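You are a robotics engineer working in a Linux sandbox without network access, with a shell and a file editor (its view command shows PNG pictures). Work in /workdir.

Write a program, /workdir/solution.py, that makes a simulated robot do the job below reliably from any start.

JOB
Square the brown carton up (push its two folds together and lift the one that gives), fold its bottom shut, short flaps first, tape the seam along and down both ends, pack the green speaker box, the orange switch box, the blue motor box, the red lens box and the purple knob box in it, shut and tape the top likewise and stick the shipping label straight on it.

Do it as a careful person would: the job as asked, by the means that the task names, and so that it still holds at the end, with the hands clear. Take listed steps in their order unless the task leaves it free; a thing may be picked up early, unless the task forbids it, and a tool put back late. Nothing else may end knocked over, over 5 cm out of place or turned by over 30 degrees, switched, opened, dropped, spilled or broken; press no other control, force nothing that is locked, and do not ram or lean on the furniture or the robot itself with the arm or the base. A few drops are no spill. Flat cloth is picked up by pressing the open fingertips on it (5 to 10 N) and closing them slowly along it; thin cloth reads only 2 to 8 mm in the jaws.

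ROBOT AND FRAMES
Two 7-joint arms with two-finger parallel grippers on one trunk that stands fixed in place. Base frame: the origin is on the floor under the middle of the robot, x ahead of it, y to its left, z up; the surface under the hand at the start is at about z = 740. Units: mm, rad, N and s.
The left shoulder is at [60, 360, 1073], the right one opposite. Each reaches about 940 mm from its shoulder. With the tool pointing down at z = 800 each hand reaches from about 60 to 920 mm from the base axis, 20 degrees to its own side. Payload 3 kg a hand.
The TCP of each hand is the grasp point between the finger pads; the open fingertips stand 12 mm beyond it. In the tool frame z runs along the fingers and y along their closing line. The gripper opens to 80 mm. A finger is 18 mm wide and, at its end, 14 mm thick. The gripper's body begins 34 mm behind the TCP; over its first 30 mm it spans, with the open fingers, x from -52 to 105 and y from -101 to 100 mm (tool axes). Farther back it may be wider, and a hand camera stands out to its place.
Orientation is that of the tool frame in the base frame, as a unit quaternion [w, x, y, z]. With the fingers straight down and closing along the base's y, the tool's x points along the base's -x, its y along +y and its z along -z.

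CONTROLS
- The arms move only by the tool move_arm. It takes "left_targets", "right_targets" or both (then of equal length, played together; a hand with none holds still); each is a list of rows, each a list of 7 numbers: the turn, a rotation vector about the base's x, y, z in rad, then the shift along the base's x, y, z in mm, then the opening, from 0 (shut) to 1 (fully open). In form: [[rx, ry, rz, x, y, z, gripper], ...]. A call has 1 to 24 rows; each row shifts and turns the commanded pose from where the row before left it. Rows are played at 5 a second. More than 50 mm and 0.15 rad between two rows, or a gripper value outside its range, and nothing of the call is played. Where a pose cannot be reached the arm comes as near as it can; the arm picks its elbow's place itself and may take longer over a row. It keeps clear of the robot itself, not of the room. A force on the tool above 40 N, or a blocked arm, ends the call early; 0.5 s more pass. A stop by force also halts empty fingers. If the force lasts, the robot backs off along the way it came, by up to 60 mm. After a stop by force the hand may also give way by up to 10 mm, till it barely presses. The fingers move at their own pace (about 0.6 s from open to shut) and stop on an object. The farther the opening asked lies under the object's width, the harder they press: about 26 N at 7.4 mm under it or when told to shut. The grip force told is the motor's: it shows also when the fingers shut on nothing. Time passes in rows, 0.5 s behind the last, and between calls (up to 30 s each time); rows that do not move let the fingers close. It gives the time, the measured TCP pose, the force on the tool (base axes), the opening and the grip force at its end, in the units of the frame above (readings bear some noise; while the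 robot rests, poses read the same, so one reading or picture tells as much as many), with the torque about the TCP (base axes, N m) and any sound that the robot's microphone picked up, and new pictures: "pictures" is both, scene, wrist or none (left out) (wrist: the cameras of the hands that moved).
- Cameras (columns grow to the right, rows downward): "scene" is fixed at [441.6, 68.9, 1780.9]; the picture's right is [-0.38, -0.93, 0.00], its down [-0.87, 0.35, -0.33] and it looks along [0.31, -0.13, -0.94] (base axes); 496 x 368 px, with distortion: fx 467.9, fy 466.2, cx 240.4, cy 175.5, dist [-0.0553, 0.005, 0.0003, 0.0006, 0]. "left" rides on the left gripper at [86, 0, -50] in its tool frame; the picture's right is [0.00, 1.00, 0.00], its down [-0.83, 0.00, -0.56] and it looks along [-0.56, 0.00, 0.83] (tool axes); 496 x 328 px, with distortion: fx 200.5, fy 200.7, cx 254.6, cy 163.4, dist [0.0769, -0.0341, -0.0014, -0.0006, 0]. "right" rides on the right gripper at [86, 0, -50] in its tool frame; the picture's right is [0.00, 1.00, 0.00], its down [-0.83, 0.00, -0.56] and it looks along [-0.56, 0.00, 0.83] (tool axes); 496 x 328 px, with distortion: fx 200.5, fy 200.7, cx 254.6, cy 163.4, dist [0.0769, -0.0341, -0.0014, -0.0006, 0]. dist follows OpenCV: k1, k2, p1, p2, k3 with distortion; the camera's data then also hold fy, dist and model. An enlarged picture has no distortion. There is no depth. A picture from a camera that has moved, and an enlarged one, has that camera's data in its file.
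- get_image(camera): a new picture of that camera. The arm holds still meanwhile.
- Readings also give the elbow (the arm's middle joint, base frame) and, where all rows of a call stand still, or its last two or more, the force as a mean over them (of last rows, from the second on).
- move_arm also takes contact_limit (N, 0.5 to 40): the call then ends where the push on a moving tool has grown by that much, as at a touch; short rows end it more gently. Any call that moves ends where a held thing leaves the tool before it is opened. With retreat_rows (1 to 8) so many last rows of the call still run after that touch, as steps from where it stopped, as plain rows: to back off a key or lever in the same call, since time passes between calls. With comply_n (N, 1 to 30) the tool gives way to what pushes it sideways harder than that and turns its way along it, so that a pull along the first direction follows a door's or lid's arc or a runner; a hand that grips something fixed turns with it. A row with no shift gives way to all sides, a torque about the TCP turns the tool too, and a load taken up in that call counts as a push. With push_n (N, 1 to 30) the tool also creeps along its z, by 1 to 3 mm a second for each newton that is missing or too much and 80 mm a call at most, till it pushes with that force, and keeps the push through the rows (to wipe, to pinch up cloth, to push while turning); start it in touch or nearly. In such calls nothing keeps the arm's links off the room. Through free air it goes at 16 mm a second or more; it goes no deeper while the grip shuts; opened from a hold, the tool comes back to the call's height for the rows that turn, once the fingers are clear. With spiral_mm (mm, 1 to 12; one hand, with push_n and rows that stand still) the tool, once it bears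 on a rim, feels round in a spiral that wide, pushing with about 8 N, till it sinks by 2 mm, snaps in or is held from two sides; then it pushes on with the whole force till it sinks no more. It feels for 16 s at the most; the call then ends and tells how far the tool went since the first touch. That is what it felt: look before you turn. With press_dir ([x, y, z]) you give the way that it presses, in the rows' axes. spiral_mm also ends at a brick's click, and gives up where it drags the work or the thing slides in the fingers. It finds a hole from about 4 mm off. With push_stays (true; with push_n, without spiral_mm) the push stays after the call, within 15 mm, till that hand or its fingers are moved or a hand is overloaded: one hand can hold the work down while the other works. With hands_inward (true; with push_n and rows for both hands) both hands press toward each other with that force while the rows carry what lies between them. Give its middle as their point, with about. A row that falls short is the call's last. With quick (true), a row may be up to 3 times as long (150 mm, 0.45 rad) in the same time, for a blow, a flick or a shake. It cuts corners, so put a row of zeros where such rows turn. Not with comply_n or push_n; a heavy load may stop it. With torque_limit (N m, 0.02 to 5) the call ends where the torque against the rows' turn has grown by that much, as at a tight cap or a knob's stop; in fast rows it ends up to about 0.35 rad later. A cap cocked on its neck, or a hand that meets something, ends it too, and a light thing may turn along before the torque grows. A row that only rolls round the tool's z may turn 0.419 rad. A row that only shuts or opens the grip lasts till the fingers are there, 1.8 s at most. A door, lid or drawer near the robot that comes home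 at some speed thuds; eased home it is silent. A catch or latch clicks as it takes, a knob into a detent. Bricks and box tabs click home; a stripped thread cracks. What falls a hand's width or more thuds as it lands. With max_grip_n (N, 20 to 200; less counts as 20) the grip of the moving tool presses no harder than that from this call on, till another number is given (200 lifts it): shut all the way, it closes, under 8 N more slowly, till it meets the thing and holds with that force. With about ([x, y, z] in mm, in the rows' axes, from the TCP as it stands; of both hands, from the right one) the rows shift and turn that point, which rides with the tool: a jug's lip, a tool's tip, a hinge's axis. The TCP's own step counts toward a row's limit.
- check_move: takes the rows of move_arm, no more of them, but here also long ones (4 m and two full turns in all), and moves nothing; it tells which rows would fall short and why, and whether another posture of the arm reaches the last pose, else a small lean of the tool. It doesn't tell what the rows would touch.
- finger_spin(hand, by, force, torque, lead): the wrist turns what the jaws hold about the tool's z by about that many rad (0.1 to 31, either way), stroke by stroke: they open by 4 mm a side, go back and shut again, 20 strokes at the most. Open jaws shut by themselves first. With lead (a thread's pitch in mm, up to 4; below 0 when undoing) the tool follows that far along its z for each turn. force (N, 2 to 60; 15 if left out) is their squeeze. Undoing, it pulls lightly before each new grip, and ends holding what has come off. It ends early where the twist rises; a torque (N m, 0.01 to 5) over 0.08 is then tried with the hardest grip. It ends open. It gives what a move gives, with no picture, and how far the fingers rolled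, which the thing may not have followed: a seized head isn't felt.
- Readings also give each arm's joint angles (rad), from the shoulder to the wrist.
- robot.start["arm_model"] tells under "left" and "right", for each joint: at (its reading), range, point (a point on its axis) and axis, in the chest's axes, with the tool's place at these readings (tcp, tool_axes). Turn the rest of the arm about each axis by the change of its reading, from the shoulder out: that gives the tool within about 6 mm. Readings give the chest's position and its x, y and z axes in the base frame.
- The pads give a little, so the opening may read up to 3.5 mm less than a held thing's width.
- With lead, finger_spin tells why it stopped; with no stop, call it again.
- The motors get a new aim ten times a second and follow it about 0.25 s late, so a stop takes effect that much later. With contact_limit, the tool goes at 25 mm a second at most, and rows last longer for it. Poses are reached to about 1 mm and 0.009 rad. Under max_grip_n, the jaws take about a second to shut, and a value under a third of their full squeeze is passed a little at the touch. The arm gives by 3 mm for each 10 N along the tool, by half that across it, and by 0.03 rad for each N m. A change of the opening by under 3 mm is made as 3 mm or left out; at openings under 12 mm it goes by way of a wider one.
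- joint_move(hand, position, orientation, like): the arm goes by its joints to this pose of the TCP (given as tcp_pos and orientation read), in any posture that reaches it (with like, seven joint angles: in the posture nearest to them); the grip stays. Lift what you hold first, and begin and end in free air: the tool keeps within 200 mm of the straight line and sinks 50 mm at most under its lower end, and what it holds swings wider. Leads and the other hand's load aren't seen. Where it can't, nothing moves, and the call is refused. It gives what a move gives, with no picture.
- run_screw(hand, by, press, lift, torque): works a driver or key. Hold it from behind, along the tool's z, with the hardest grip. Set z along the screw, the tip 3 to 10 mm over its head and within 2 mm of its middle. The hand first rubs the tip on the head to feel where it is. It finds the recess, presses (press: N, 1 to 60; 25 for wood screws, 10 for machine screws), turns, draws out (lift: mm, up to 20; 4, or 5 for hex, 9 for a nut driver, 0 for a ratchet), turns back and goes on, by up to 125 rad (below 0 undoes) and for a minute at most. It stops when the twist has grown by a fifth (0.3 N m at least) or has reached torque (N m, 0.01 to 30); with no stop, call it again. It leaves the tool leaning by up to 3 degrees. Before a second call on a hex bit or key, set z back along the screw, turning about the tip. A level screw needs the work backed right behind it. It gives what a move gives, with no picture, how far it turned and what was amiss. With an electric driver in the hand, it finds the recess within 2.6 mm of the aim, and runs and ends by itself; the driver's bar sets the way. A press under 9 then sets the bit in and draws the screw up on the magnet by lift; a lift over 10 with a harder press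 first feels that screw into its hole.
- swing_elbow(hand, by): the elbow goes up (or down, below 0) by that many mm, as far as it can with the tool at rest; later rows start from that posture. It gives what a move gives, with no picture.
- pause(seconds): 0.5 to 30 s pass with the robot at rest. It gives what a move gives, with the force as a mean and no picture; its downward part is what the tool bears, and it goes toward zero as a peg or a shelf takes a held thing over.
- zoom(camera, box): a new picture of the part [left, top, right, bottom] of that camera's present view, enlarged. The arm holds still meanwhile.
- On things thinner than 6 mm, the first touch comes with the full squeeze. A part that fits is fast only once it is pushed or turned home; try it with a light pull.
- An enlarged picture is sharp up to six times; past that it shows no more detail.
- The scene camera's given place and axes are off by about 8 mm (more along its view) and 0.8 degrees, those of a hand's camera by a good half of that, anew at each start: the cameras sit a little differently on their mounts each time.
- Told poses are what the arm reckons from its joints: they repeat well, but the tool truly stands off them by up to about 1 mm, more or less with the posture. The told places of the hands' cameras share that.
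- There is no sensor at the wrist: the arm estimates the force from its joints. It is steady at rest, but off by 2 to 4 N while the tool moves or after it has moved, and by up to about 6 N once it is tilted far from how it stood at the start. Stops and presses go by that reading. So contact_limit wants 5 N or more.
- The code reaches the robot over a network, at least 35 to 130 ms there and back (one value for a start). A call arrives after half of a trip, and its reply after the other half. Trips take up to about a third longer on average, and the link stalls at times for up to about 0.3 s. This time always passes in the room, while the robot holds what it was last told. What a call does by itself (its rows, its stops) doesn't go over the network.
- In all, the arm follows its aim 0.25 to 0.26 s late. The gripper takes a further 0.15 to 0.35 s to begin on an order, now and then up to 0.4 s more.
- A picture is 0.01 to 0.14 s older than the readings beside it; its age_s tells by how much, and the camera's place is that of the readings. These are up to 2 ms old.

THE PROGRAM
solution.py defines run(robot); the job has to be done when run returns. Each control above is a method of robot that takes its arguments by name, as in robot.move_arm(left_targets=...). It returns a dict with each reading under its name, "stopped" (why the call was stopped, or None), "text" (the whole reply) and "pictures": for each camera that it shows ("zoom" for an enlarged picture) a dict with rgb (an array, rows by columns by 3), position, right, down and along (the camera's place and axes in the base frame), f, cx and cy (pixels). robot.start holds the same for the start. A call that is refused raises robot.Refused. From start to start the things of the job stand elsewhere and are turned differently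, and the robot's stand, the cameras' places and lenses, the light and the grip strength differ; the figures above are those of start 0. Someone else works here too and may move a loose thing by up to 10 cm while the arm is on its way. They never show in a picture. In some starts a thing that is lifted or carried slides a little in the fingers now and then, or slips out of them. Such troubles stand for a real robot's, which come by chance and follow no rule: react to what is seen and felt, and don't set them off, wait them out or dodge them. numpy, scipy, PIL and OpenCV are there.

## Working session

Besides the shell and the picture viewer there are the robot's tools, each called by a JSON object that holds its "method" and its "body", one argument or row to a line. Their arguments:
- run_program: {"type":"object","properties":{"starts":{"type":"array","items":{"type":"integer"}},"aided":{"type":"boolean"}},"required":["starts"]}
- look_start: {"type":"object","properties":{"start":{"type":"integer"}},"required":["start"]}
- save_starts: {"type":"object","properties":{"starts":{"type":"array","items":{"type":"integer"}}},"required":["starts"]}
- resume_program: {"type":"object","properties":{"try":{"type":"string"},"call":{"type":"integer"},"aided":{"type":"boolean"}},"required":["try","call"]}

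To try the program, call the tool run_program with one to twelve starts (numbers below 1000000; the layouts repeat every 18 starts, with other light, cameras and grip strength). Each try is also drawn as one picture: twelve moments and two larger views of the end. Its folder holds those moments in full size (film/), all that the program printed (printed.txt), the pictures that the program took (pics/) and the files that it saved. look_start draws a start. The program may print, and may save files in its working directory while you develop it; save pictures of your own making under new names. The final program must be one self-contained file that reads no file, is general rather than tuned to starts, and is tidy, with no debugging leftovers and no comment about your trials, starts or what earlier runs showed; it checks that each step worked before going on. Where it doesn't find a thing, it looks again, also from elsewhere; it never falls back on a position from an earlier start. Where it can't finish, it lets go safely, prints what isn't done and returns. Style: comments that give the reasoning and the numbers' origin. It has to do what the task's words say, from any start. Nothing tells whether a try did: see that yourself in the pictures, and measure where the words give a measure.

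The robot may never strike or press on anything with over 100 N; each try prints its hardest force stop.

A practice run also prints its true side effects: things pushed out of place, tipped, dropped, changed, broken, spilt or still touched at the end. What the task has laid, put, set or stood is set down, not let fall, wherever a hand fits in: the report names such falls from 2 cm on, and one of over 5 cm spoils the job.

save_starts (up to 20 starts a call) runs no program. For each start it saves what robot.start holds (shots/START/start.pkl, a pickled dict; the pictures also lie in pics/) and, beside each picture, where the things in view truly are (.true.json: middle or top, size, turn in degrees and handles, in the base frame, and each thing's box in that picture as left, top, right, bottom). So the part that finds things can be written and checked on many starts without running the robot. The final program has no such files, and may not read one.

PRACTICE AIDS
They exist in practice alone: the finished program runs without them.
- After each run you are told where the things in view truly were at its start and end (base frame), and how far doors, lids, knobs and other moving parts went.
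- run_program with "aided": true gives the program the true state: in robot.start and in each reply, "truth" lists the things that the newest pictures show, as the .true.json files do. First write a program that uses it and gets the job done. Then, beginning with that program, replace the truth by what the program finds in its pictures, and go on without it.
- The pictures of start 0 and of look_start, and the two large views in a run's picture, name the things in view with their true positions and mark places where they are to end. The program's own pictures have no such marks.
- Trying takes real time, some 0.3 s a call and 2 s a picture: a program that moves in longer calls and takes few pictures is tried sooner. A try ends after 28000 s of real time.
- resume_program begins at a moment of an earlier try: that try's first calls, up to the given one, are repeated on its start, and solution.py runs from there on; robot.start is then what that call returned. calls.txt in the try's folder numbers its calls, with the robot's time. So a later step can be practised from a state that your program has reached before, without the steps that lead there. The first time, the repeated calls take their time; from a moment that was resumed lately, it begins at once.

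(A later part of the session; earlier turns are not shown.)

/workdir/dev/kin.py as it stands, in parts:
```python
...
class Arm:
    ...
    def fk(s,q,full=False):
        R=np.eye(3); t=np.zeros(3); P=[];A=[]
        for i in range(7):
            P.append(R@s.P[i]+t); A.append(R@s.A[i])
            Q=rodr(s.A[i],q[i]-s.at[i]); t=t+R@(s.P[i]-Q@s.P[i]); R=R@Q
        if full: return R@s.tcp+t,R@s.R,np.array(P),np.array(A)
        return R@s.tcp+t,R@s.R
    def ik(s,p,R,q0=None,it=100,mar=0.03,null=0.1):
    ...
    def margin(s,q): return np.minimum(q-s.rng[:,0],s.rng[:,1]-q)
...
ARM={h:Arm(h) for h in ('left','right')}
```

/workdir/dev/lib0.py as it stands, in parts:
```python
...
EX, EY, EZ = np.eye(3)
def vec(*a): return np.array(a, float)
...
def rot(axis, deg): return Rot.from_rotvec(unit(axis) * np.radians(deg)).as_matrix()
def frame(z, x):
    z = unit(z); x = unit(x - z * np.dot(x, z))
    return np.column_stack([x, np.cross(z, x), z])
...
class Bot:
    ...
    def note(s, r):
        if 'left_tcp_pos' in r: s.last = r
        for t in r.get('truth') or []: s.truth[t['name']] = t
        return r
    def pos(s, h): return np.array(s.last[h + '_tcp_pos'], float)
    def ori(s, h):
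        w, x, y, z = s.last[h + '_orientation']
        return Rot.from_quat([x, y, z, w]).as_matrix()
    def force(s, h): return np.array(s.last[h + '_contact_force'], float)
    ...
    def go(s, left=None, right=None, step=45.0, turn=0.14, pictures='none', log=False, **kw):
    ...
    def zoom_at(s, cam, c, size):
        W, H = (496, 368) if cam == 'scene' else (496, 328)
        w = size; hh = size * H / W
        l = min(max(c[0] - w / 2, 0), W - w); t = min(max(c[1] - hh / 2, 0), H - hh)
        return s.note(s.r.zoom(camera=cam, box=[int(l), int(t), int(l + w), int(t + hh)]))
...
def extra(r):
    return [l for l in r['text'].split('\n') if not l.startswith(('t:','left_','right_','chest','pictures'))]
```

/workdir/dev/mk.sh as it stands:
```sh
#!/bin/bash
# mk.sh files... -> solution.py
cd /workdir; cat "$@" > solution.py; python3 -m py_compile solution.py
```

View /workdir/tmp/m.png

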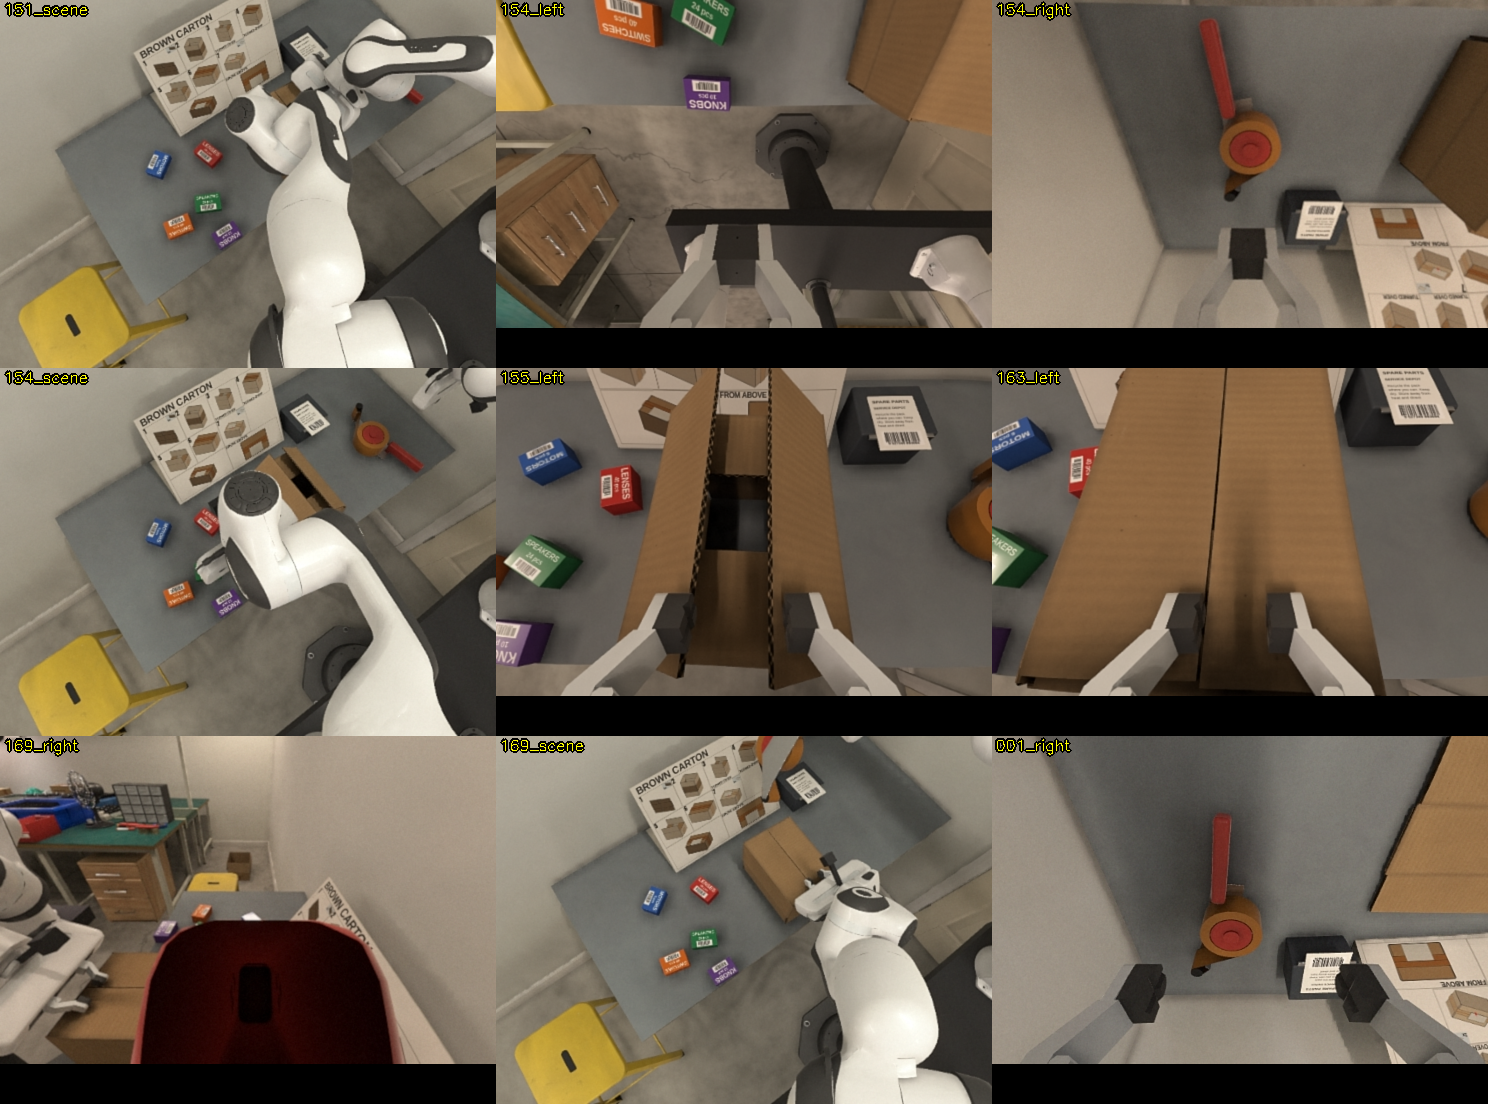

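```bash
cd /workdir; cut -c1-250 runs/013_start7/printed.txt | head -30; cat runs/015_start7/printed.txt | cut -c1-200 | head -12; python3 - <<'E'
import pickle
for s in range(18):
    d=pickle.load(open(f'shots/{s}/start.pkl','rb'))
    if s==0: print([k for k in d]); 
E
```

```text
{'name': 'red tape gun', 'centre': [782.0, -480.0, 769.0], 'size': [307.0, 125.0, 58.0], 'yaw': -6.0, 'tilt': 0, 'foot_top_z': [740.0, 798.0], 'handles': [[687.0, -487.0, 769.0]]}
[-0.1  0.9  1.8] [0.13, 0.04, 0.04]
22.0 32.3
[ 0.   1.5 -3.7] [-0.17, 0.41, 0.08] 22.0 31.5 {'name': 'red tape gun', 'centre': [783.0, -480.0, 809.0], 'size': [307.0, 125.0, 58.0], 'yaw': -6.0, 'tilt': 0, 'foot_top_z': [779.0, 838.0], 'handles': [[688.0, -487.0, 809.0]]}
{'name': 'red tape gun', 'centre': [783.0, -480.0, 968.0], 'size': [307.0, 125.0, 58.0], 'yaw': -6.0, 'tilt': 0, 'foot_top_z': [937.0, 998.0], 'handles': [[688.0, -487.0, 968.0]]}
t: 22.8
left_tcp_pos: [485.4, 295.7, 1057.3]
left_orientation: [0.0, 0.0, 1.0, 0.0]
left_contact_force: [0.4, -1.0, -0.2]
left_mean force: [0.29, -0.99, -0.17]
left_torque: [0.43, 0.22, -0.14]
left_grip_width: 80.1
left_finger_force: 0.0
left_joint angles: [0.061, -0.34, 0.086, 2.468, 0.033, 1.012, 0.124]
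left_elbow: [32.1, 355.0, 1398.0]
right_tcp_pos: [620.1, -201.3, 1020.0]
right_orientation: [-0.27, 0.652, -0.271, 0.654]
right_contact_force: [-1.2, -0.1, -2.2]
right_mean force: [-1.35, -0.09, -2.1]
right_torque: [-0.27, 0.2, 0.05]
right_grip_width: 22.0
right_finger_force: 31.9
right_joint angles: [0.824, 0.07, -0.447, 2.505, -2.695, 1.035, 0.578]
right_elbow: [151.0, -314.0, 1383.2]
chest position: [-0.0, -0.1, 1073.0]
chest axes: [[1.0, 0.0, -0.0001], [0.0, 1.0, 0.0], [0.0001, 0.0, 1.0]]
{'name': 'red tape gun', 'centre': [621.0, -168.0, 962.0], 'size': [307.0, 125.0, 58.0], 'yaw': 89.0, 'tilt': 90, 'foot_top_z': [809.0, 1115.0], 'handles': [[620.0, -222.0, 1041.0]]}
{'name': 'red tape gun', 'centre': [621.0, -168.0, 962.0], 'size': [307.0, 125.0, 58.0], 'yaw': 89.0, 'tilt': 90, 'foot_top_z': [809.0, 1115.0], 'handles': [[620.0, -222.0, 1041.0]]}
over roller [ 771.8 -151.3  822. ] [-0.7 -0.9 -1.1] [-0.41, 0.53, 0.22] 22.0 None ["left joints allow a turn about the tool's z of: [3.142, -3.665]", "right joints allow a turn about the tool's z of: 
near roller [ 771.9 -150.7  776.9] [ 0.5 -2.1 -2.3] [-0.22, 0.48, 0.38] 22.0 None ["left joints allow a turn about the tool's z of: [3.142, -3.665]", "right joints allow a turn about the tool's z of: 
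[-5.   3.2 14. ]
touch roller [ 772.4 -150.6  761.6] [-0.5  0.1  0.4] [-0.5, 0.24, 0.26] 22.0 stopped in row 1 (right hand): the force on the tool changed by as much as was asked; the commanded pose now lies on the ro
770 roller [ 772.8 -149.9  760.7] [ 0.6 -0.8  5.3] [-0.43, -0.37, 0.32] 22.0 None ["right joints allow a turn about the tool's z of: [2.094, -3.316]"]
750 roller [ 752.8 -150.3  760.8] [-0.4 -1.9  3.6] [-0.24, -0.32, 0.16] 22.0 None ["right joints allow a turn about the tool's z of: [2.269, -3.316]"]
720 roller [ 723.3 -151.1  760.9] [ 0.7 -0.6  5.7] [-0.36, -0.38, 0.25] 22.0 None ["right joints allow a turn about the tool's z of: [2.269, -3.316]"]
690 roller [ 692.7 -149.9  760.7] [-0.1  0.   3.7] [-0.16, -0.4, 0.22] 22.0 None ["right joints allow a turn about the tool's z of: [2.269, -3.316]"]
lift roller [ 678.  -150.3  785.8] [-1.4 -0.8 -1.4] [-0.35, 0.45, 0.12] 22.0 None ["right joints allow a turn about the tool's z of: [2.269, -3.316]"]
70 roller [ 679.8 -150.8  787.4] [-3.1 -0.8 -2.6] [-0.26, 0.35, 0.01] 22.0 None ["right joints allow a turn about the tool's z of: [1.571, -3.84]"]
95 roller [ 681.3 -149.5  786.8] [-3.2 -0.8 -0.8] [-0.45, 0.34, 0.02] 22.0 None ["right joints allow a turn about the tool's z of: [1.047, -4.538]"]
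120 roller [ 680.  -149.6  786.6] [-0.3  1.1 -0.5] [-0.5, 0.15, 0.24] 22.0 None ["right joints allow a turn about the tool's z of: [0.524, -5.061]"]
['stopped', 'text', 't', 'left_tcp_pos', 'left_orientation', 'left_contact_force', 'left_torque', 'left_grip_width', 'left_finger_force', 'left_joint angles', 'left_elbow', 'right_tcp_pos', 'right_orientation', 'right_contact_force', 'right_torque', 'right_grip_width', 'right_finger_force', 'right_joint angles', 'right_elbow', 'chest position', 'chest axes', 'pictures', 'arm_model']
```

```bash
cd /workdir
cat >> dev/lib0.py <<'E'
GT=26.0
def gun_tool(a,l):
    n=np.cross(a,l); r=np.radians(GT)
    return frame(-n*np.cos(r)+a*np.sin(r),a)
def gun_at(c,t,gam):
    r=np.radians(gam); a=-EZ*np.sin(r)-t*np.cos(r); l=EZ*np.cos(r)-t*np.sin(r)
    return c-193*a+35*l,gun_tool(a,l)
ROLL2=gun_tool(EX,EY).T@vec(193,-35,0)
E
cut -c1-60 runs/027_start12/calls.txt | tail -18 | tr '\n' ';'; cat > tmp/t.py <<'E'
import sys; sys.path.insert(0,'dev')
from kin import *; from lib0 import *
np.set_printoptions(precision=2)
A=ARM['right']
def path(W,q):
    p,R=A.fk(q)
    for tag,(P,Q) in W:
        rv=Rot.from_matrix(Q@R.T).as_rotvec(); n=int(max(np.linalg.norm(rv)/0.15,np.linalg.norm(P-p)/40))+1
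        worst=0
        for k in range(1,n+1):
            q,e,r=A.ik(p+(P-p)*k/n,Rot.from_rotvec(rv*k/n).as_matrix()@R,q,it=20); worst=max(worst,e+r*100)
        p,R=P,Q; print(tag,q,'err %.1f margin %.2f'%(worst,A.margin(q).min()))
a=rot(EZ,10)@EX; R=gun_tool(a,np.cross(EZ,a)); P=vec(585,-439,769)+a*45
W=[('camleft',(vec(620,-400,1000),frame(-EZ,EY))),('grasp',(P,R)),('up',(P+EZ*250,R))]
for top in (921,848):
  for x,z,g in ((800,30,60),(785,-60,130),(785,-60,100),(780,12,90),(660,12,80),(560,12,45),(535,-60,10),(535,-60,50),(500,-60,50)):
    W.append(((x,top+z,g),gun_at(vec(x,0,top+z),-EX,g)))
path(W,A.at.copy())
E
python3 tmp/t.py
```

```text
110 297.3 s get_image;111 302.8 s pause;112 305.6 s move_arm;113 309.6 s move_arm;114 312.1 s move_arm;115 313.5 s move_arm;116 315.0 s move_arm;117 316.4 s move_arm;118 317.9 s move_arm;119 318.6 s move_arm;120 319.4 s move_arm;121 320.2 s move_arm;122 320.9 s move_arm;123 322.9 s move_arm;124 324.7 s move_arm;125 326.0 s move_arm;126 331.4 s move_arm;127 333.3 s move_arm;camleft [ 0.14  0.12 -0.22  2.11  0.03  0.91  1.48] err 0.0 margin 0.60
grasp [ 0.27  0.65 -0.28  2.1   1.77  0.21  1.32] err 0.0 margin 0.75
up [ 1.39  0.6  -1.6   2.27  1.21  0.77  2.01] err 0.0 margin 0.07
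(800, 951, 60) [ 0.93  0.51 -0.74  1.61  1.7   1.12  2.05] err 181.6 margin 0.03
(785, 861, 130) [ 0.35  1.28 -0.56  0.61  1.84  1.73 -1.03] err 382.0 margin 0.45
(785, 861, 100) [ 0.56  1.42 -1.39  0.61  2.49  1.69 -1.4 ] err 128.3 margin 0.31
(780, 933, 90) [ 0.68  1.1  -1.07  0.86  2.01  1.6  -1.62] err 13.6 margin 0.63
(660, 933, 80) [ 1.29  0.51 -1.14  1.8   1.69  1.33 -2.11] err 0.0 margin 1.18
(560, 933, 45) [ 1.46 -0.36 -0.74  2.5   2.06  0.42 -3.34] err 0.0 margin 0.31
(535, 861, 10) [-0.05  0.06  0.79  2.85  2.73  1.25 -3.62] err 88.5 margin 0.03
(535, 861, 50) [-0.67 -0.66  1.28  2.64  2.26  1.17 -2.91] err 60.0 margin 0.39
(500, 861, 50) [-0.51 -0.71  1.2   2.73  2.31  1.15 -2.89] err 0.0 margin 0.31
(800, 878, 60) [-1.94 -0.88  1.95  1.67  2.09  1.41 -2.46] err 0.0 margin 0.78
(785, 788, 130) [-2.8  -1.68  1.43  0.29  2.83  1.72 -1.  ] err 152.0 margin 0.03
(785, 788, 100) [-2.75 -1.6   1.51  0.29  2.78  1.55 -1.38] err 127.3 margin 0.09
(780, 860, 90) [-2.38 -1.23  1.94  0.98  2.18  1.64 -1.71] err 4.5 margin 0.48
(660, 860, 80) [-1.76 -0.85  1.81  1.87  1.99  1.56 -2.17] err 0.0 margin 0.87
(560, 860, 45) [-0.76 -0.69  1.36  2.64  2.34  1.21 -3.01] err 0.0 margin 0.40
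(535, 788, 10) [-0.99 -0.77  2.12  2.85  2.83  1.53 -3.62] err 130.9 margin 0.03
(535, 788, 50) [-0.93 -0.68  1.59  2.65  2.42  1.28 -3.04] err 71.9 margin 0.39
(500, 788, 50) [-0.76 -0.67  1.51  2.73  2.47  1.24 -3.05] err 0.0 margin 0.31
```

```bash
cd /workdir; cat > dev/e17.py <<'E'
def run(robot):
    b=Bot(robot)
    g=b.truth['red tape gun']; print(g)
    a=rot(EZ,g['yaw'])@EX; H=vec(*g['handles'][0])
    R=gun_tool(a,np.cross(EZ,a)); P=H+a*45
    def s(tag):
        g=b.truth['red tape gun']; Rr=b.ori('right'); 
        print(tag,b.force('right'),b.last['right_torque'],b.last['right_grip_width'],g['tilt'],'in tool',Rr.T@(vec(*g['centre'])-b.pos('right')),Rr.T@(vec(*g['handles'][0])-b.pos('right')),b.last['stopped'])
    b.go(right=[(vec(620,-400,1000),frame(-EZ,EY)),(P+EZ*80,R,0.6),(P+EZ*6,R)],pictures='wrist'); s('over'); print(b.last['right_joint angles'])
    for z in (3,0):
        b.go(right=[(P+EZ*z,R)]*2); s(z)
    r=b.go(right=[(P,R,0.0)]*4); s('shut')
    b.go(right=[(P+EZ*40,R)],step=10); s('lift')
    p,R2=gun_at(vec(740,-150,960),-EX,60)
    b.go(right=[(P+EZ*200,R)],step=25); s('up')
    b.go(right=[(p,R2)],turn=0.1,step=25,pictures='both'); s('turned'); print(b.pos('right'),p,b.last['right_joint angles'])
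    p,R2=gun_at(vec(795,8,945),-EX,88)
    b.go(right=[(p,R2)],turn=0.1,step=25,pictures='both'); s('far'); print(b.pos('right'),p,b.last['right_joint angles'])
E
dev/mk.sh dev/lib0.py dev/e17.py
```

```text
(no output)
```

{"method": "resume_program", "body": {
  "try": "027_start12",
  "call": 122,
  "aided": true
}}

```text
start 12: the program ran to its end; ended at 339 s after 9 calls; force stops 0; side effects: wj carton back bottom is still touched; wj carton front bottom is still touched; wj tape gun is still touched; picture: runs/028_start12/film.png
truly, at the start (base frame, mm): brown carton middle [700.0, 65.0, 742.0], turned -90.0 degrees; green speaker box middle [649.0, 310.0, 757.0], turned -117.0 degrees; brown carton inside top [655.0, 65.0, 818.0], turned -90.0 degrees; orange switch box middle [640.0, 418.0, 757.0], turned 77.0 degrees; blue motor box middle [837.0, 366.0, 757.0], turned 125.0 degrees; red lens box middle [758.0, 228.0, 757.0], turned -175.0 degrees; purple knob box middle [539.0, 319.0, 757.0], turned 87.0 degrees; shipping label middle [870.0, -245.0, 815.0], turned -90.0 degrees; brown carton back bottom flap middle [611.0, -85.0, 751.0], turned to 0.0 degrees (shut 90.0, open 0.0); brown carton back wall middle [700.0, -85.0, 751.0], turned to 178.0 degrees (shut 90.0, open 0.0); brown carton back top flap middle [789.0, -85.0, 751.0], turned to 0.0 degrees (shut 90.0, open 0.0); brown carton front bottom flap middle [611.0, 65.0, 742.0], turned to 0.0 degrees (shut 90.0, open 0.0); brown carton left bottom flap middle [615.0, 100.0, 748.0], turned to 0.0 degrees (shut 90.0, open 0.0); brown carton left wall middle [700.0, 100.0, 748.0], turned to 2.0 degrees (shut 90.0, open 0.0); brown carton front top flap middle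 [789.0, 65.0, 742.0], turned to 0.0 degrees (shut 90.0, open 0.0); brown carton left top flap middle [785.0, 100.0, 748.0], turned to 0.0 degrees (shut 90.0, open 0.0)
truly, at the end (base frame, mm): brown carton middle [656.0, -69.0, 866.0], turned -1.0 degrees; green speaker box middle [649.0, 310.0, 757.0], turned -117.0 degrees; brown carton inside top [657.0, 8.0, 911.0], turned -1.0 degrees; orange switch box middle [640.0, 418.0, 757.0], turned 77.0 degrees; blue motor box middle [837.0, 366.0, 757.0], turned 125.0 degrees; red lens box middle [778.0, 223.0, 757.0], turned -166.0 degrees; purple knob box middle [539.0, 319.0, 757.0], turned 87.0 degrees; shipping label middle [870.0, -245.0, 815.0], turned -90.0 degrees; brown carton left bottom flap middle [585.0, 9.0, 913.0], turned to 90.0 degrees (shut 90.0, open 0.0); brown carton left wall middle [547.0, 11.0, 866.0], turned to 89.0 degrees (shut 90.0, open 0.0); red tape gun middle [681.0, -383.0, 981.0], turned 6.0 degrees; brown carton front bottom flap middle [656.0, -30.0, 917.0], turned to 90.3 degrees (shut 90.0, open 0.0); brown carton back bottom flap middle [661.0, 47.0, 916.0], turned to 90.3 degrees (shut 90.0, open 0.0); brown carton back wall middle [662.0, 85.0, 866.0], turned to 91.0 degrees (shut 90.0, open 0.0); brown carton left top flap middle [547.0, 11.0, 781.0], turned to -0.0 degrees (shut 90.0, open 0.0); brown carton right bottom flap middle [732.0, 7.0, 913.0], turned to 90.0 degrees (shut 90.0, open 0.0)
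truly, parts that move: brown carton back bottom flap turns from 90 (shut) to 0 (open) degrees: 0 at the start, 0 to 90.3 on the way, 90.3 at the end; brown carton back wall turns from 90 (shut) to 0 (open) degrees: 178 at the start, 91 to 178 on the way, 91 at the end; brown carton back top flap turns from 90 (shut) to 0 (open) degrees: 0 at the start, 0 to 0 on the way, 0 at the end; brown carton front bottom flap turns from 90 (shut) to 0 (open) degrees: 0 at the start, 0 to 90.3 on the way, 90.3 at the end; brown carton left bottom flap turns from 90 (shut) to 0 (open) degrees: 0 at the start, 0 to 90 on the way, 90 at the end; brown carton left wall turns from 90 (shut) to 0 (open) degrees: 2 at the start, 2 to 89 on the way, 89 at the end; brown carton front top flap turns from 90 (shut) to 0 (open) degrees: 0 at the start, 0 to 0 on the way, 0 at the end; brown carton left top flap turns from 90 (shut) to 0 (open) degrees: 0 at the start, 0 to 0 on the way, -0 at the end
{'name': 'red tape gun', 'centre': [674.0, -406.0, 769.0], 'size': [307.0, 125.0, 58.0], 'yaw': 10.0, 'tilt': 0, 'foot_top_z': [740.0, 798.0], 'handles': [[585.0, -439.0, 769.0]]}
over [ 0.6  0.7 -3. ] [-0.04, 0.01, -0.02] 48.0 0 in tool [ 40.2 -16.6  27.6] [-43.7   0.3 -13.4] None
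[-0.274, 0.634, 0.291, 2.084, 1.614, -0.058, 1.264]
3 [ 0.8  0.5 -2.3] [-0.15, -0.19, 0.08] 48.0 0 in tool [ 42.  -16.6  24.5] [-42.    0.3 -16.4] None
0 [ 1.1  0.4 -1.9] [-0.21, -0.09, 0.01] 48.0 0 in tool [ 43.9 -16.6  21.7] [-40.1   0.3 -19.2] None
shut [-0.5  0.5 -1.8] [-0.17, -0.05, 0.02] 21.8 0 in tool [ 44.  -18.   22.1] [-40.1  -0.  -19. ] None
lift [ 0.3  2.3 -6.3] [-0.35, 0.26, -0.07] 21.8 1 in tool [ 43.3 -17.4  22.5] [-40.1  -0.5 -19.6] None
up [ 1.5  1.9 -5.3] [-0.29, 0.44, -0.11] 21.8 1 in tool [ 44.1 -17.   22.3] [-39.5  -0.1 -19.2] None
turned [ 1.   1.7 -4.2] [-0.38, 0.32, -0.22] 21.8 9 in tool [ 43.4 -17.3  24.2] [-39.3  -0.7 -19.3] None
[ 632.5 -408.3  984.8] [ 673.8 -150.  1144.6] [1.302, 1.063, -1.634, 2.225, 1.536, 1.222, 2.07]
far [ 1.3  1.1 -4.8] [-0.35, 0.41, 0.07] 21.8 9 in tool [ 43.5 -17.8  23.7] [-39.6  -0.2 -19.1] None
[ 633.7 -405.8  984.2] [ 823.2    8.  1139.1] [1.299, 1.114, -1.648, 2.222, 1.567, 1.267, 2.073]
```

```bash
cd /workdir; sed -i 's/(vec(620,-400,1000),frame(-EZ,EY))/(vec(620,-400,1000),frame(-EZ,-EY))/' dev/e17.py; dev/mk.sh dev/lib0.py dev/e17.py; python3 - <<'E'
import sys; sys.path.insert(0,'dev')
from kin import *
for h in ARM: print(h,ARM[h].rng.T.round(2))
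E
```

```text
left [[-2.86 -1.73 -2.86  0.1  -2.86 -0.58 -3.65]
 [ 2.86  1.73  2.86  3.04  2.86  3.12  2.08]]
right [[-2.86 -1.73 -2.86  0.1  -2.86 -0.58 -3.65]
 [ 2.86  1.73  2.86  3.04  2.86  3.12  2.08]]
```

{"method": "resume_program", "body": {
  "try": "027_start12",
  "call": 122,
  "aided": true
}}

```text
start 12: the program crashed; ended at 321 s after 0 calls; force stops 0; side effects: wj carton back bottom is still touched; wj carton front bottom is still touched; picture: runs/029_start12/film.png
truly, at the start (base frame, mm): brown carton middle [700.0, 65.0, 742.0], turned -90.0 degrees; green speaker box middle [649.0, 310.0, 757.0], turned -117.0 degrees; brown carton inside top [655.0, 65.0, 818.0], turned -90.0 degrees; orange switch box middle [640.0, 418.0, 757.0], turned 77.0 degrees; blue motor box middle [837.0, 366.0, 757.0], turned 125.0 degrees; red lens box middle [758.0, 228.0, 757.0], turned -175.0 degrees; purple knob box middle [539.0, 319.0, 757.0], turned 87.0 degrees; shipping label middle [870.0, -245.0, 815.0], turned -90.0 degrees; brown carton back bottom flap middle [611.0, -85.0, 751.0], turned to 0.0 degrees (shut 90.0, open 0.0); brown carton back wall middle [700.0, -85.0, 751.0], turned to 178.0 degrees (shut 90.0, open 0.0); brown carton back top flap middle [789.0, -85.0, 751.0], turned to 0.0 degrees (shut 90.0, open 0.0); brown carton front bottom flap middle [611.0, 65.0, 742.0], turned to 0.0 degrees (shut 90.0, open 0.0); brown carton left bottom flap middle [615.0, 100.0, 748.0], turned to 0.0 degrees (shut 90.0, open 0.0); brown carton left wall middle [700.0, 100.0, 748.0], turned to 2.0 degrees (shut 90.0, open 0.0); brown carton front top flap middle [789.0, 65.0, 742.0], turned to 0.0 degrees (shut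 90.0, open 0.0); brown carton left top flap middle [785.0, 100.0, 748.0], turned to 0.0 degrees (shut 90.0, open 0.0)
truly, at the end (base frame, mm): brown carton middle [656.0, -69.0, 866.0], turned -1.0 degrees; green speaker box middle [649.0, 310.0, 757.0], turned -117.0 degrees; brown carton inside top [657.0, 8.0, 911.0], turned -1.0 degrees; orange switch box middle [640.0, 418.0, 757.0], turned 77.0 degrees; blue motor box middle [837.0, 366.0, 757.0], turned 125.0 degrees; red lens box middle [778.0, 223.0, 757.0], turned -166.0 degrees; purple knob box middle [539.0, 319.0, 757.0], turned 87.0 degrees; shipping label middle [870.0, -245.0, 815.0], turned -90.0 degrees; brown carton left bottom flap middle [585.0, 9.0, 913.0], turned to 90.0 degrees (shut 90.0, open 0.0); brown carton left wall middle [547.0, 11.0, 866.0], turned to 89.0 degrees (shut 90.0, open 0.0); brown carton front bottom flap middle [657.0, -30.0, 917.0], turned to 90.3 degrees (shut 90.0, open 0.0); brown carton back bottom flap middle [661.0, 47.0, 916.0], turned to 90.3 degrees (shut 90.0, open 0.0); brown carton back wall middle [662.0, 85.0, 866.0], turned to 91.0 degrees (shut 90.0, open 0.0); brown carton left top flap middle [547.0, 11.0, 781.0], turned to -0.0 degrees (shut 90.0, open 0.0); brown carton right bottom flap middle [732.0, 7.0, 913.0], turned to 90.0 degrees (shut 90.0, open 0.0); brown carton front top flap middle [656.0, -66.0, 778.0], turned to 4.7 degrees (shut 90.0, open 0.0)
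truly, parts that move: brown carton back bottom flap turns from 90 (shut) to 0 (open) degrees: 0 at the start, 0 to 90.3 on the way, 90.3 at the end; brown carton back wall turns from 90 (shut) to 0 (open) degrees: 178 at the start, 91 to 178 on the way, 91 at the end; brown carton back top flap turns from 90 (shut) to 0 (open) degrees: 0 at the start, 0 to 0 on the way, 0 at the end; brown carton front bottom flap turns from 90 (shut) to 0 (open) degrees: 0 at the start, 0 to 90.3 on the way, 90.3 at the end; brown carton left bottom flap turns from 90 (shut) to 0 (open) degrees: 0 at the start, 0 to 90 on the way, 90 at the end; brown carton left wall turns from 90 (shut) to 0 (open) degrees: 2 at the start, 2 to 89 on the way, 89 at the end; brown carton front top flap turns from 90 (shut) to 0 (open) degrees: 0 at the start, 0 to 4.7 on the way, 4.7 at the end; brown carton left top flap turns from 90 (shut) to 0 (open) degrees: 0 at the start, 0 to 0 on the way, -0 at the end
Traceback (most recent call last):
  File "solution.py", line 103, in run
    g=b.truth['red tape gun']; print(g)
      ~~~~~~~^^^^^^^^^^^^^^^^
KeyError: 'red tape gun'
```

```bash
cd /workdir; sed -i "s/    g=b.truth\['red tape gun'\]; print(g)/    g={'yaw':10,'handles':[[585,-439,769]]}/" dev/e17.py; dev/mk.sh dev/lib0.py dev/e17.py
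```

```text
(no output)
```

{"method": "resume_program", "body": {
  "try": "027_start12",
  "call": 122,
  "aided": true
}}

```text
start 12: the program ran to its end; ended at 342 s after 9 calls; force stops 0; side effects: wj carton back bottom is still touched; wj carton front bottom is still touched; wj tape gun is still touched; picture: runs/030_start12/film.png
truly, at the start (base frame, mm): brown carton middle [700.0, 65.0, 742.0], turned -90.0 degrees; green speaker box middle [649.0, 310.0, 757.0], turned -117.0 degrees; brown carton inside top [655.0, 65.0, 818.0], turned -90.0 degrees; orange switch box middle [640.0, 418.0, 757.0], turned 77.0 degrees; blue motor box middle [837.0, 366.0, 757.0], turned 125.0 degrees; red lens box middle [758.0, 228.0, 757.0], turned -175.0 degrees; purple knob box middle [539.0, 319.0, 757.0], turned 87.0 degrees; shipping label middle [870.0, -245.0, 815.0], turned -90.0 degrees; brown carton back bottom flap middle [611.0, -85.0, 751.0], turned to 0.0 degrees (shut 90.0, open 0.0); brown carton back wall middle [700.0, -85.0, 751.0], turned to 178.0 degrees (shut 90.0, open 0.0); brown carton back top flap middle [789.0, -85.0, 751.0], turned to 0.0 degrees (shut 90.0, open 0.0); brown carton front bottom flap middle [611.0, 65.0, 742.0], turned to 0.0 degrees (shut 90.0, open 0.0); brown carton left bottom flap middle [615.0, 100.0, 748.0], turned to 0.0 degrees (shut 90.0, open 0.0); brown carton left wall middle [700.0, 100.0, 748.0], turned to 2.0 degrees (shut 90.0, open 0.0); brown carton front top flap middle [789.0, 65.0, 742.0], turned to 0.0 degrees (shut 90.0, open 0.0); brown carton left top flap middle [785.0, 100.0, 748.0], turned to 0.0 degrees (shut 90.0, open 0.0)
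truly, at the end (base frame, mm): brown carton middle [656.0, -69.0, 866.0], turned -1.0 degrees; green speaker box middle [649.0, 310.0, 757.0], turned -117.0 degrees; brown carton inside top [657.0, 8.0, 911.0], turned -1.0 degrees; orange switch box middle [640.0, 418.0, 757.0], turned 77.0 degrees; blue motor box middle [837.0, 366.0, 757.0], turned 125.0 degrees; red lens box middle [778.0, 223.0, 757.0], turned -166.0 degrees; purple knob box middle [539.0, 319.0, 757.0], turned 87.0 degrees; shipping label middle [870.0, -245.0, 815.0], turned -90.0 degrees; brown carton left bottom flap middle [585.0, 9.0, 913.0], turned to 90.0 degrees (shut 90.0, open 0.0); brown carton left wall middle [547.0, 10.0, 866.0], turned to 89.0 degrees (shut 90.0, open 0.0); red tape gun middle [842.0, 11.0, 1092.0], turned 25.0 degrees; brown carton front bottom flap middle [656.0, -31.0, 917.0], turned to 90.3 degrees (shut 90.0, open 0.0); brown carton back bottom flap middle [661.0, 46.0, 917.0], turned to 90.3 degrees (shut 90.0, open 0.0); brown carton back wall middle [662.0, 85.0, 866.0], turned to 91.0 degrees (shut 90.0, open 0.0); brown carton left top flap middle [547.0, 10.0, 781.0], turned to -0.0 degrees (shut 90.0, open 0.0); brown carton right bottom flap middle [732.0, 7.0, 913.0], turned to 90.0 degrees (shut 90.0, open 0.0)
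truly, parts that move: brown carton back bottom flap turns from 90 (shut) to 0 (open) degrees: 0 at the start, 0 to 90.3 on the way, 90.3 at the end; brown carton back wall turns from 90 (shut) to 0 (open) degrees: 178 at the start, 91 to 178 on the way, 91 at the end; brown carton back top flap turns from 90 (shut) to 0 (open) degrees: 0 at the start, 0 to 0 on the way, 0 at the end; brown carton front bottom flap turns from 90 (shut) to 0 (open) degrees: 0 at the start, 0 to 90.3 on the way, 90.3 at the end; brown carton left bottom flap turns from 90 (shut) to 0 (open) degrees: 0 at the start, 0 to 90 on the way, 90 at the end; brown carton left wall turns from 90 (shut) to 0 (open) degrees: 2 at the start, 2 to 89 on the way, 89 at the end; brown carton front top flap turns from 90 (shut) to 0 (open) degrees: 0 at the start, 0 to 4.7 on the way, 4.7 at the end; brown carton left top flap turns from 90 (shut) to 0 (open) degrees: 0 at the start, 0 to 0 on the way, -0 at the end
over [ 1.8 -0.6 -2.9] [0.07, -0.06, 0.2] 48.0 0 in tool [ 40.2 -17.4  27.6] [-43.8  -0.1 -13.2] None
[-0.468, 0.635, 0.264, 2.32, -0.215, -0.209, -3.381]
3 [ 1.2  0.2 -1.4] [-0.1, -0.01, 0.03] 48.0 0 in tool [ 42.1 -17.6  25. ] [-41.8  -0.1 -15.8] None
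0 [ 1.3  0.6 -2. ] [0.0, 0.03, 0.15] 48.0 0 in tool [ 43.  -17.6  21.3] [-40.9  -0.2 -19.5] None
shut [ 2.2 -0.1 -2. ] [-0.05, 0.0, 0.15] 21.8 0 in tool [ 43.1 -17.6  21.6] [-40.8  -0.3 -19.3] None
lift [ 0.7  2.8 -6.4] [-0.51, 0.23, -0.1] 21.8 1 in tool [ 43.1 -17.2  22.9] [-40.8   0.1 -20.1] None
up [ 0.7  1.1 -6.1] [-0.25, 0.23, -0.18] 21.8 1 in tool [ 43.2 -17.2  22.8] [-40.8   0.1 -20.1] None
turned [ 0.6 -0.2 -5.1] [0.07, 0.25, 0.2] 21.8 91 in tool [ 43.2 -17.4  22.5] [-41.   -0.3 -20. ] None
[ 673.6 -150.6 1145.4] [ 673.8 -150.  1144.6] [-1.14, 0.56, 1.473, 2.018, 0.869, 0.67, -2.354]
far [ 1.5  2.4 -4.6] [-0.09, 0.02, 0.09] 21.8 91 in tool [ 42.9 -17.3  22.8] [-40.5  -0.1 -20.2] None
[ 822.7    9.5 1139.8] [ 823.2    8.  1139.1] [-0.068, 1.047, 0.833, 0.81, 0.396, 1.065, -1.442]
```

```bash
cd /workdir; tail -1 runs/030_start12/calls.txt
cat >> dev/lib0.py <<'E'
def proj(pic,P):
    d=np.asarray(P,float)-pic['position']; z=d@pic['along']; x=d@pic['right']/z; y=d@pic['down']/z
    k=pic.get('dist',np.zeros(5)); r2=x*x+y*y; s=1+k[0]*r2+k[1]*r2*r2
    return np.stack([pic['f']*x*s+pic['cx'],pic.get('fy',pic['f'])*y*s+pic['cy']],-1)
E
cat > dev/e18.py <<'E'
def run(robot):
    b=Bot(robot)
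    pic=b.note(robot.get_image(camera='scene'))['pictures']['scene']
    def s(tag):
        Rr=b.ori('right'); g=b.truth['red tape gun']
        print(tag,b.pos('right')+Rr@ROLL2,b.force('right'),b.last['right_torque'],b.last['right_grip_width'],Rr.T@(vec(*g['centre'])-b.pos('right')),'L',b.force('left'),b.truth['brown carton']['centre'],b.last['stopped'],[l for l in extra(b.last) if 'joints allow' not in l])
    G=lambda x,z,g: gun_at(vec(x,7,z),-EX,g)
    Z=lambda: b.zoom_at('scene',proj(pic,vec(740,7,920)),130)
    b.go(right=[G(797,900,88),G(797,862,88)],step=20); s('beside')
    for x in (788,785,782):
        b.go(right=[G(x,862,88)]*2); s(x)
    Z()
    for z in (880,900,921):
        b.go(right=[G(782,z,88)],step=7); s(z)
    Z()
    b.go(right=[G(773.5+(12.5-4+a/90*2)*np.cos(np.radians(a)),921+(12.5-4+a/90*2)*np.sin(np.radians(a)),88-a/9) for a in range(15,91,15)]); s('top')
    Z()
    for x in (750,700):
        b.go(right=[G(x,931.5,78)],step=8); s(x)
    Z()
    b.note(robot.get_image(camera='left'))
    print(b.truth.keys())
E
dev/mk.sh dev/lib0.py dev/e18.py
```

```text
131 341.9 s move_arm
```

{"method": "resume_program", "body": {
  "try": "030_start12",
  "call": 131,
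  "aided": true
}}

```text
start 12: the program ran to its end; ended at 355 s after 16 calls; force stops 0; side effects: wj carton back bottom is still touched; wj carton front bottom is still touched; wj tape gun is still touched; picture: runs/031_start12/film.png
truly, at the start (base frame, mm): brown carton middle [700.0, 65.0, 742.0], turned -90.0 degrees; green speaker box middle [649.0, 310.0, 757.0], turned -117.0 degrees; brown carton inside top [655.0, 65.0, 818.0], turned -90.0 degrees; orange switch box middle [640.0, 418.0, 757.0], turned 77.0 degrees; blue motor box middle [837.0, 366.0, 757.0], turned 125.0 degrees; red lens box middle [758.0, 228.0, 757.0], turned -175.0 degrees; purple knob box middle [539.0, 319.0, 757.0], turned 87.0 degrees; shipping label middle [870.0, -245.0, 815.0], turned -90.0 degrees; brown carton back bottom flap middle [611.0, -85.0, 751.0], turned to 0.0 degrees (shut 90.0, open 0.0); brown carton back wall middle [700.0, -85.0, 751.0], turned to 178.0 degrees (shut 90.0, open 0.0); brown carton back top flap middle [789.0, -85.0, 751.0], turned to 0.0 degrees (shut 90.0, open 0.0); brown carton front bottom flap middle [611.0, 65.0, 742.0], turned to 0.0 degrees (shut 90.0, open 0.0); brown carton left bottom flap middle [615.0, 100.0, 748.0], turned to 0.0 degrees (shut 90.0, open 0.0); brown carton left wall middle [700.0, 100.0, 748.0], turned to 2.0 degrees (shut 90.0, open 0.0); brown carton front top flap middle [789.0, 65.0, 742.0], turned to 0.0 degrees (shut 90.0, open 0.0); brown carton left top flap middle [785.0, 100.0, 748.0], turned to 0.0 degrees (shut 90.0, open 0.0)
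truly, at the end (base frame, mm): brown carton middle [656.0, -69.0, 866.0], turned -1.0 degrees; green speaker box middle [649.0, 310.0, 757.0], turned -117.0 degrees; brown carton inside top [657.0, 8.0, 911.0], turned -1.0 degrees; orange switch box middle [640.0, 418.0, 757.0], turned 77.0 degrees; blue motor box middle [837.0, 366.0, 757.0], turned 125.0 degrees; red lens box middle [778.0, 223.0, 757.0], turned -166.0 degrees; purple knob box middle [539.0, 319.0, 757.0], turned 87.0 degrees; shipping label middle [870.0, -245.0, 815.0], turned -90.0 degrees; brown carton left bottom flap middle [585.0, 9.0, 913.0], turned to 90.0 degrees (shut 90.0, open 0.0); brown carton left wall middle [547.0, 10.0, 866.0], turned to 88.9 degrees (shut 90.0, open 0.0); red tape gun middle [721.0, 8.0, 1083.0], turned 6.0 degrees; brown carton front bottom flap middle [656.0, -31.0, 917.0], turned to 90.3 degrees (shut 90.0, open 0.0); brown carton back bottom flap middle [661.0, 47.0, 917.0], turned to 90.3 degrees (shut 90.0, open 0.0); brown carton back wall middle [662.0, 85.0, 866.0], turned to 91.1 degrees (shut 90.0, open 0.0); brown carton left top flap middle [547.0, 10.0, 781.0], turned to -0.0 degrees (shut 90.0, open 0.0); brown carton right bottom flap middle [732.0, 7.0, 913.0], turned to 90.0 degrees (shut 90.0, open 0.0)
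truly, parts that move: brown carton back bottom flap turns from 90 (shut) to 0 (open) degrees: 0 at the start, 0 to 90.3 on the way, 90.3 at the end; brown carton back wall turns from 90 (shut) to 0 (open) degrees: 178 at the start, 91 to 178 on the way, 91.1 at the end; brown carton back top flap turns from 90 (shut) to 0 (open) degrees: 0 at the start, 0 to 0 on the way, 0 at the end; brown carton front bottom flap turns from 90 (shut) to 0 (open) degrees: 0 at the start, 0 to 90.3 on the way, 90.3 at the end; brown carton left bottom flap turns from 90 (shut) to 0 (open) degrees: 0 at the start, 0 to 90 on the way, 90 at the end; brown carton left wall turns from 90 (shut) to 0 (open) degrees: 2 at the start, 2 to 89 on the way, 88.9 at the end; brown carton front top flap turns from 90 (shut) to 0 (open) degrees: 0 at the start, 0 to 4.7 on the way, 4.7 at the end; brown carton left top flap turns from 90 (shut) to 0 (open) degrees: 0 at the start, 0 to 0 on the way, -0 at the end
beside [796.2   6.8 862.6] [-0.1  0.2 -5.4] [0.11, -0.01, -0.01] 21.8 [ 43.4 -17.1  23.2] L [ 1.1 -0.9 18.6] [656.0, -69.0, 866.0] None ['stops so far: 4, the hardest at 65 N']
788 [786.    6.7 863. ] [ 0.1  0.9 -6.2] [0.04, 0.01, 0.03] 21.8 [ 42.4 -16.8  23.3] L [ 0.6 -1.  18.8] [656.0, -69.0, 866.0] None ['stops so far: 4, the hardest at 65 N']
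785 [783.9   6.8 862.3] [-0.3  1.7 -5.4] [0.02, -0.01, 0.18] 21.8 [ 42.8 -17.1  23.3] L [ 1.1 -1.3 18.4] [656.0, -69.0, 866.0] None ['stops so far: 4, the hardest at 65 N']
782 [783.6   6.4 862.3] [ 2.9  0.6 -4.3] [0.05, -0.22, 0.36] 21.8 [ 42.6 -16.9  22.5] L [ 0.9 -1.  18.6] [656.0, -69.0, 866.0] None ['stops so far: 4, the hardest at 65 N']
880 [782.9   6.5 880.3] [ 3.   2.6 -7.3] [0.02, -0.41, 0.07] 21.8 [ 42.4 -17.8  23. ] L [ 0.8 -1.  18.5] [656.0, -69.0, 866.0] None ['stops so far: 4, the hardest at 65 N']
900 [783.2   6.6 900.2] [ 1.1  1.6 -7.2] [0.17, -0.43, -0.12] 21.8 [ 43.5 -17.3  22.7] L [ 0.8 -0.8 18.5] [656.0, -69.0, 866.0] None ['stops so far: 4, the hardest at 65 N']
921 [779.9   6.8 921. ] [ 0.5  1.5 -6.4] [0.14, -0.04, 0.02] 21.8 [ 42.5 -16.8  23. ] L [ 1.4 -1.5 18.2] [656.0, -69.0, 866.0] None ['stops so far: 4, the hardest at 65 N']
top [770.9   6.8 932. ] [ 1.4  0.4 -7.4] [0.32, -0.01, 0.21] 21.8 [ 42.6 -17.3  23. ] L [ 1.7 -1.3 17.8] [656.0, -69.0, 866.0] None ['stops so far: 4, the hardest at 65 N']
750 [747.6   6.  931.9] [ 2.4  0.6 -7. ] [0.17, 0.24, 0.39] 21.8 [ 42.7 -17.6  22.8] L [ 1.6 -1.2 17.8] [656.0, -69.0, 866.0] None ['stops so far: 4, the hardest at 65 N']
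700 [697.7   6.3 931.3] [ 0.7  1.7 -6. ] [0.08, 0.19, 0.01] 21.8 [ 43.2 -17.4  22.7] L [ 0.9 -0.9 18.7] [656.0, -69.0, 866.0] None ['stops so far: 4, the hardest at 65 N']
dict_keys(['brown carton', 'green speaker box', 'brown carton inside', 'orange switch box', 'blue motor box', 'red lens box', 'purple knob box', 'shipping label', 'brown carton left bottom flap', 'brown carton left wall', 'red tape gun', 'brown carton front bottom flap', 'brown carton back bottom flap', 'brown carton back wall', 'brown carton left top flap', 'brown carton right bottom flap'])
```

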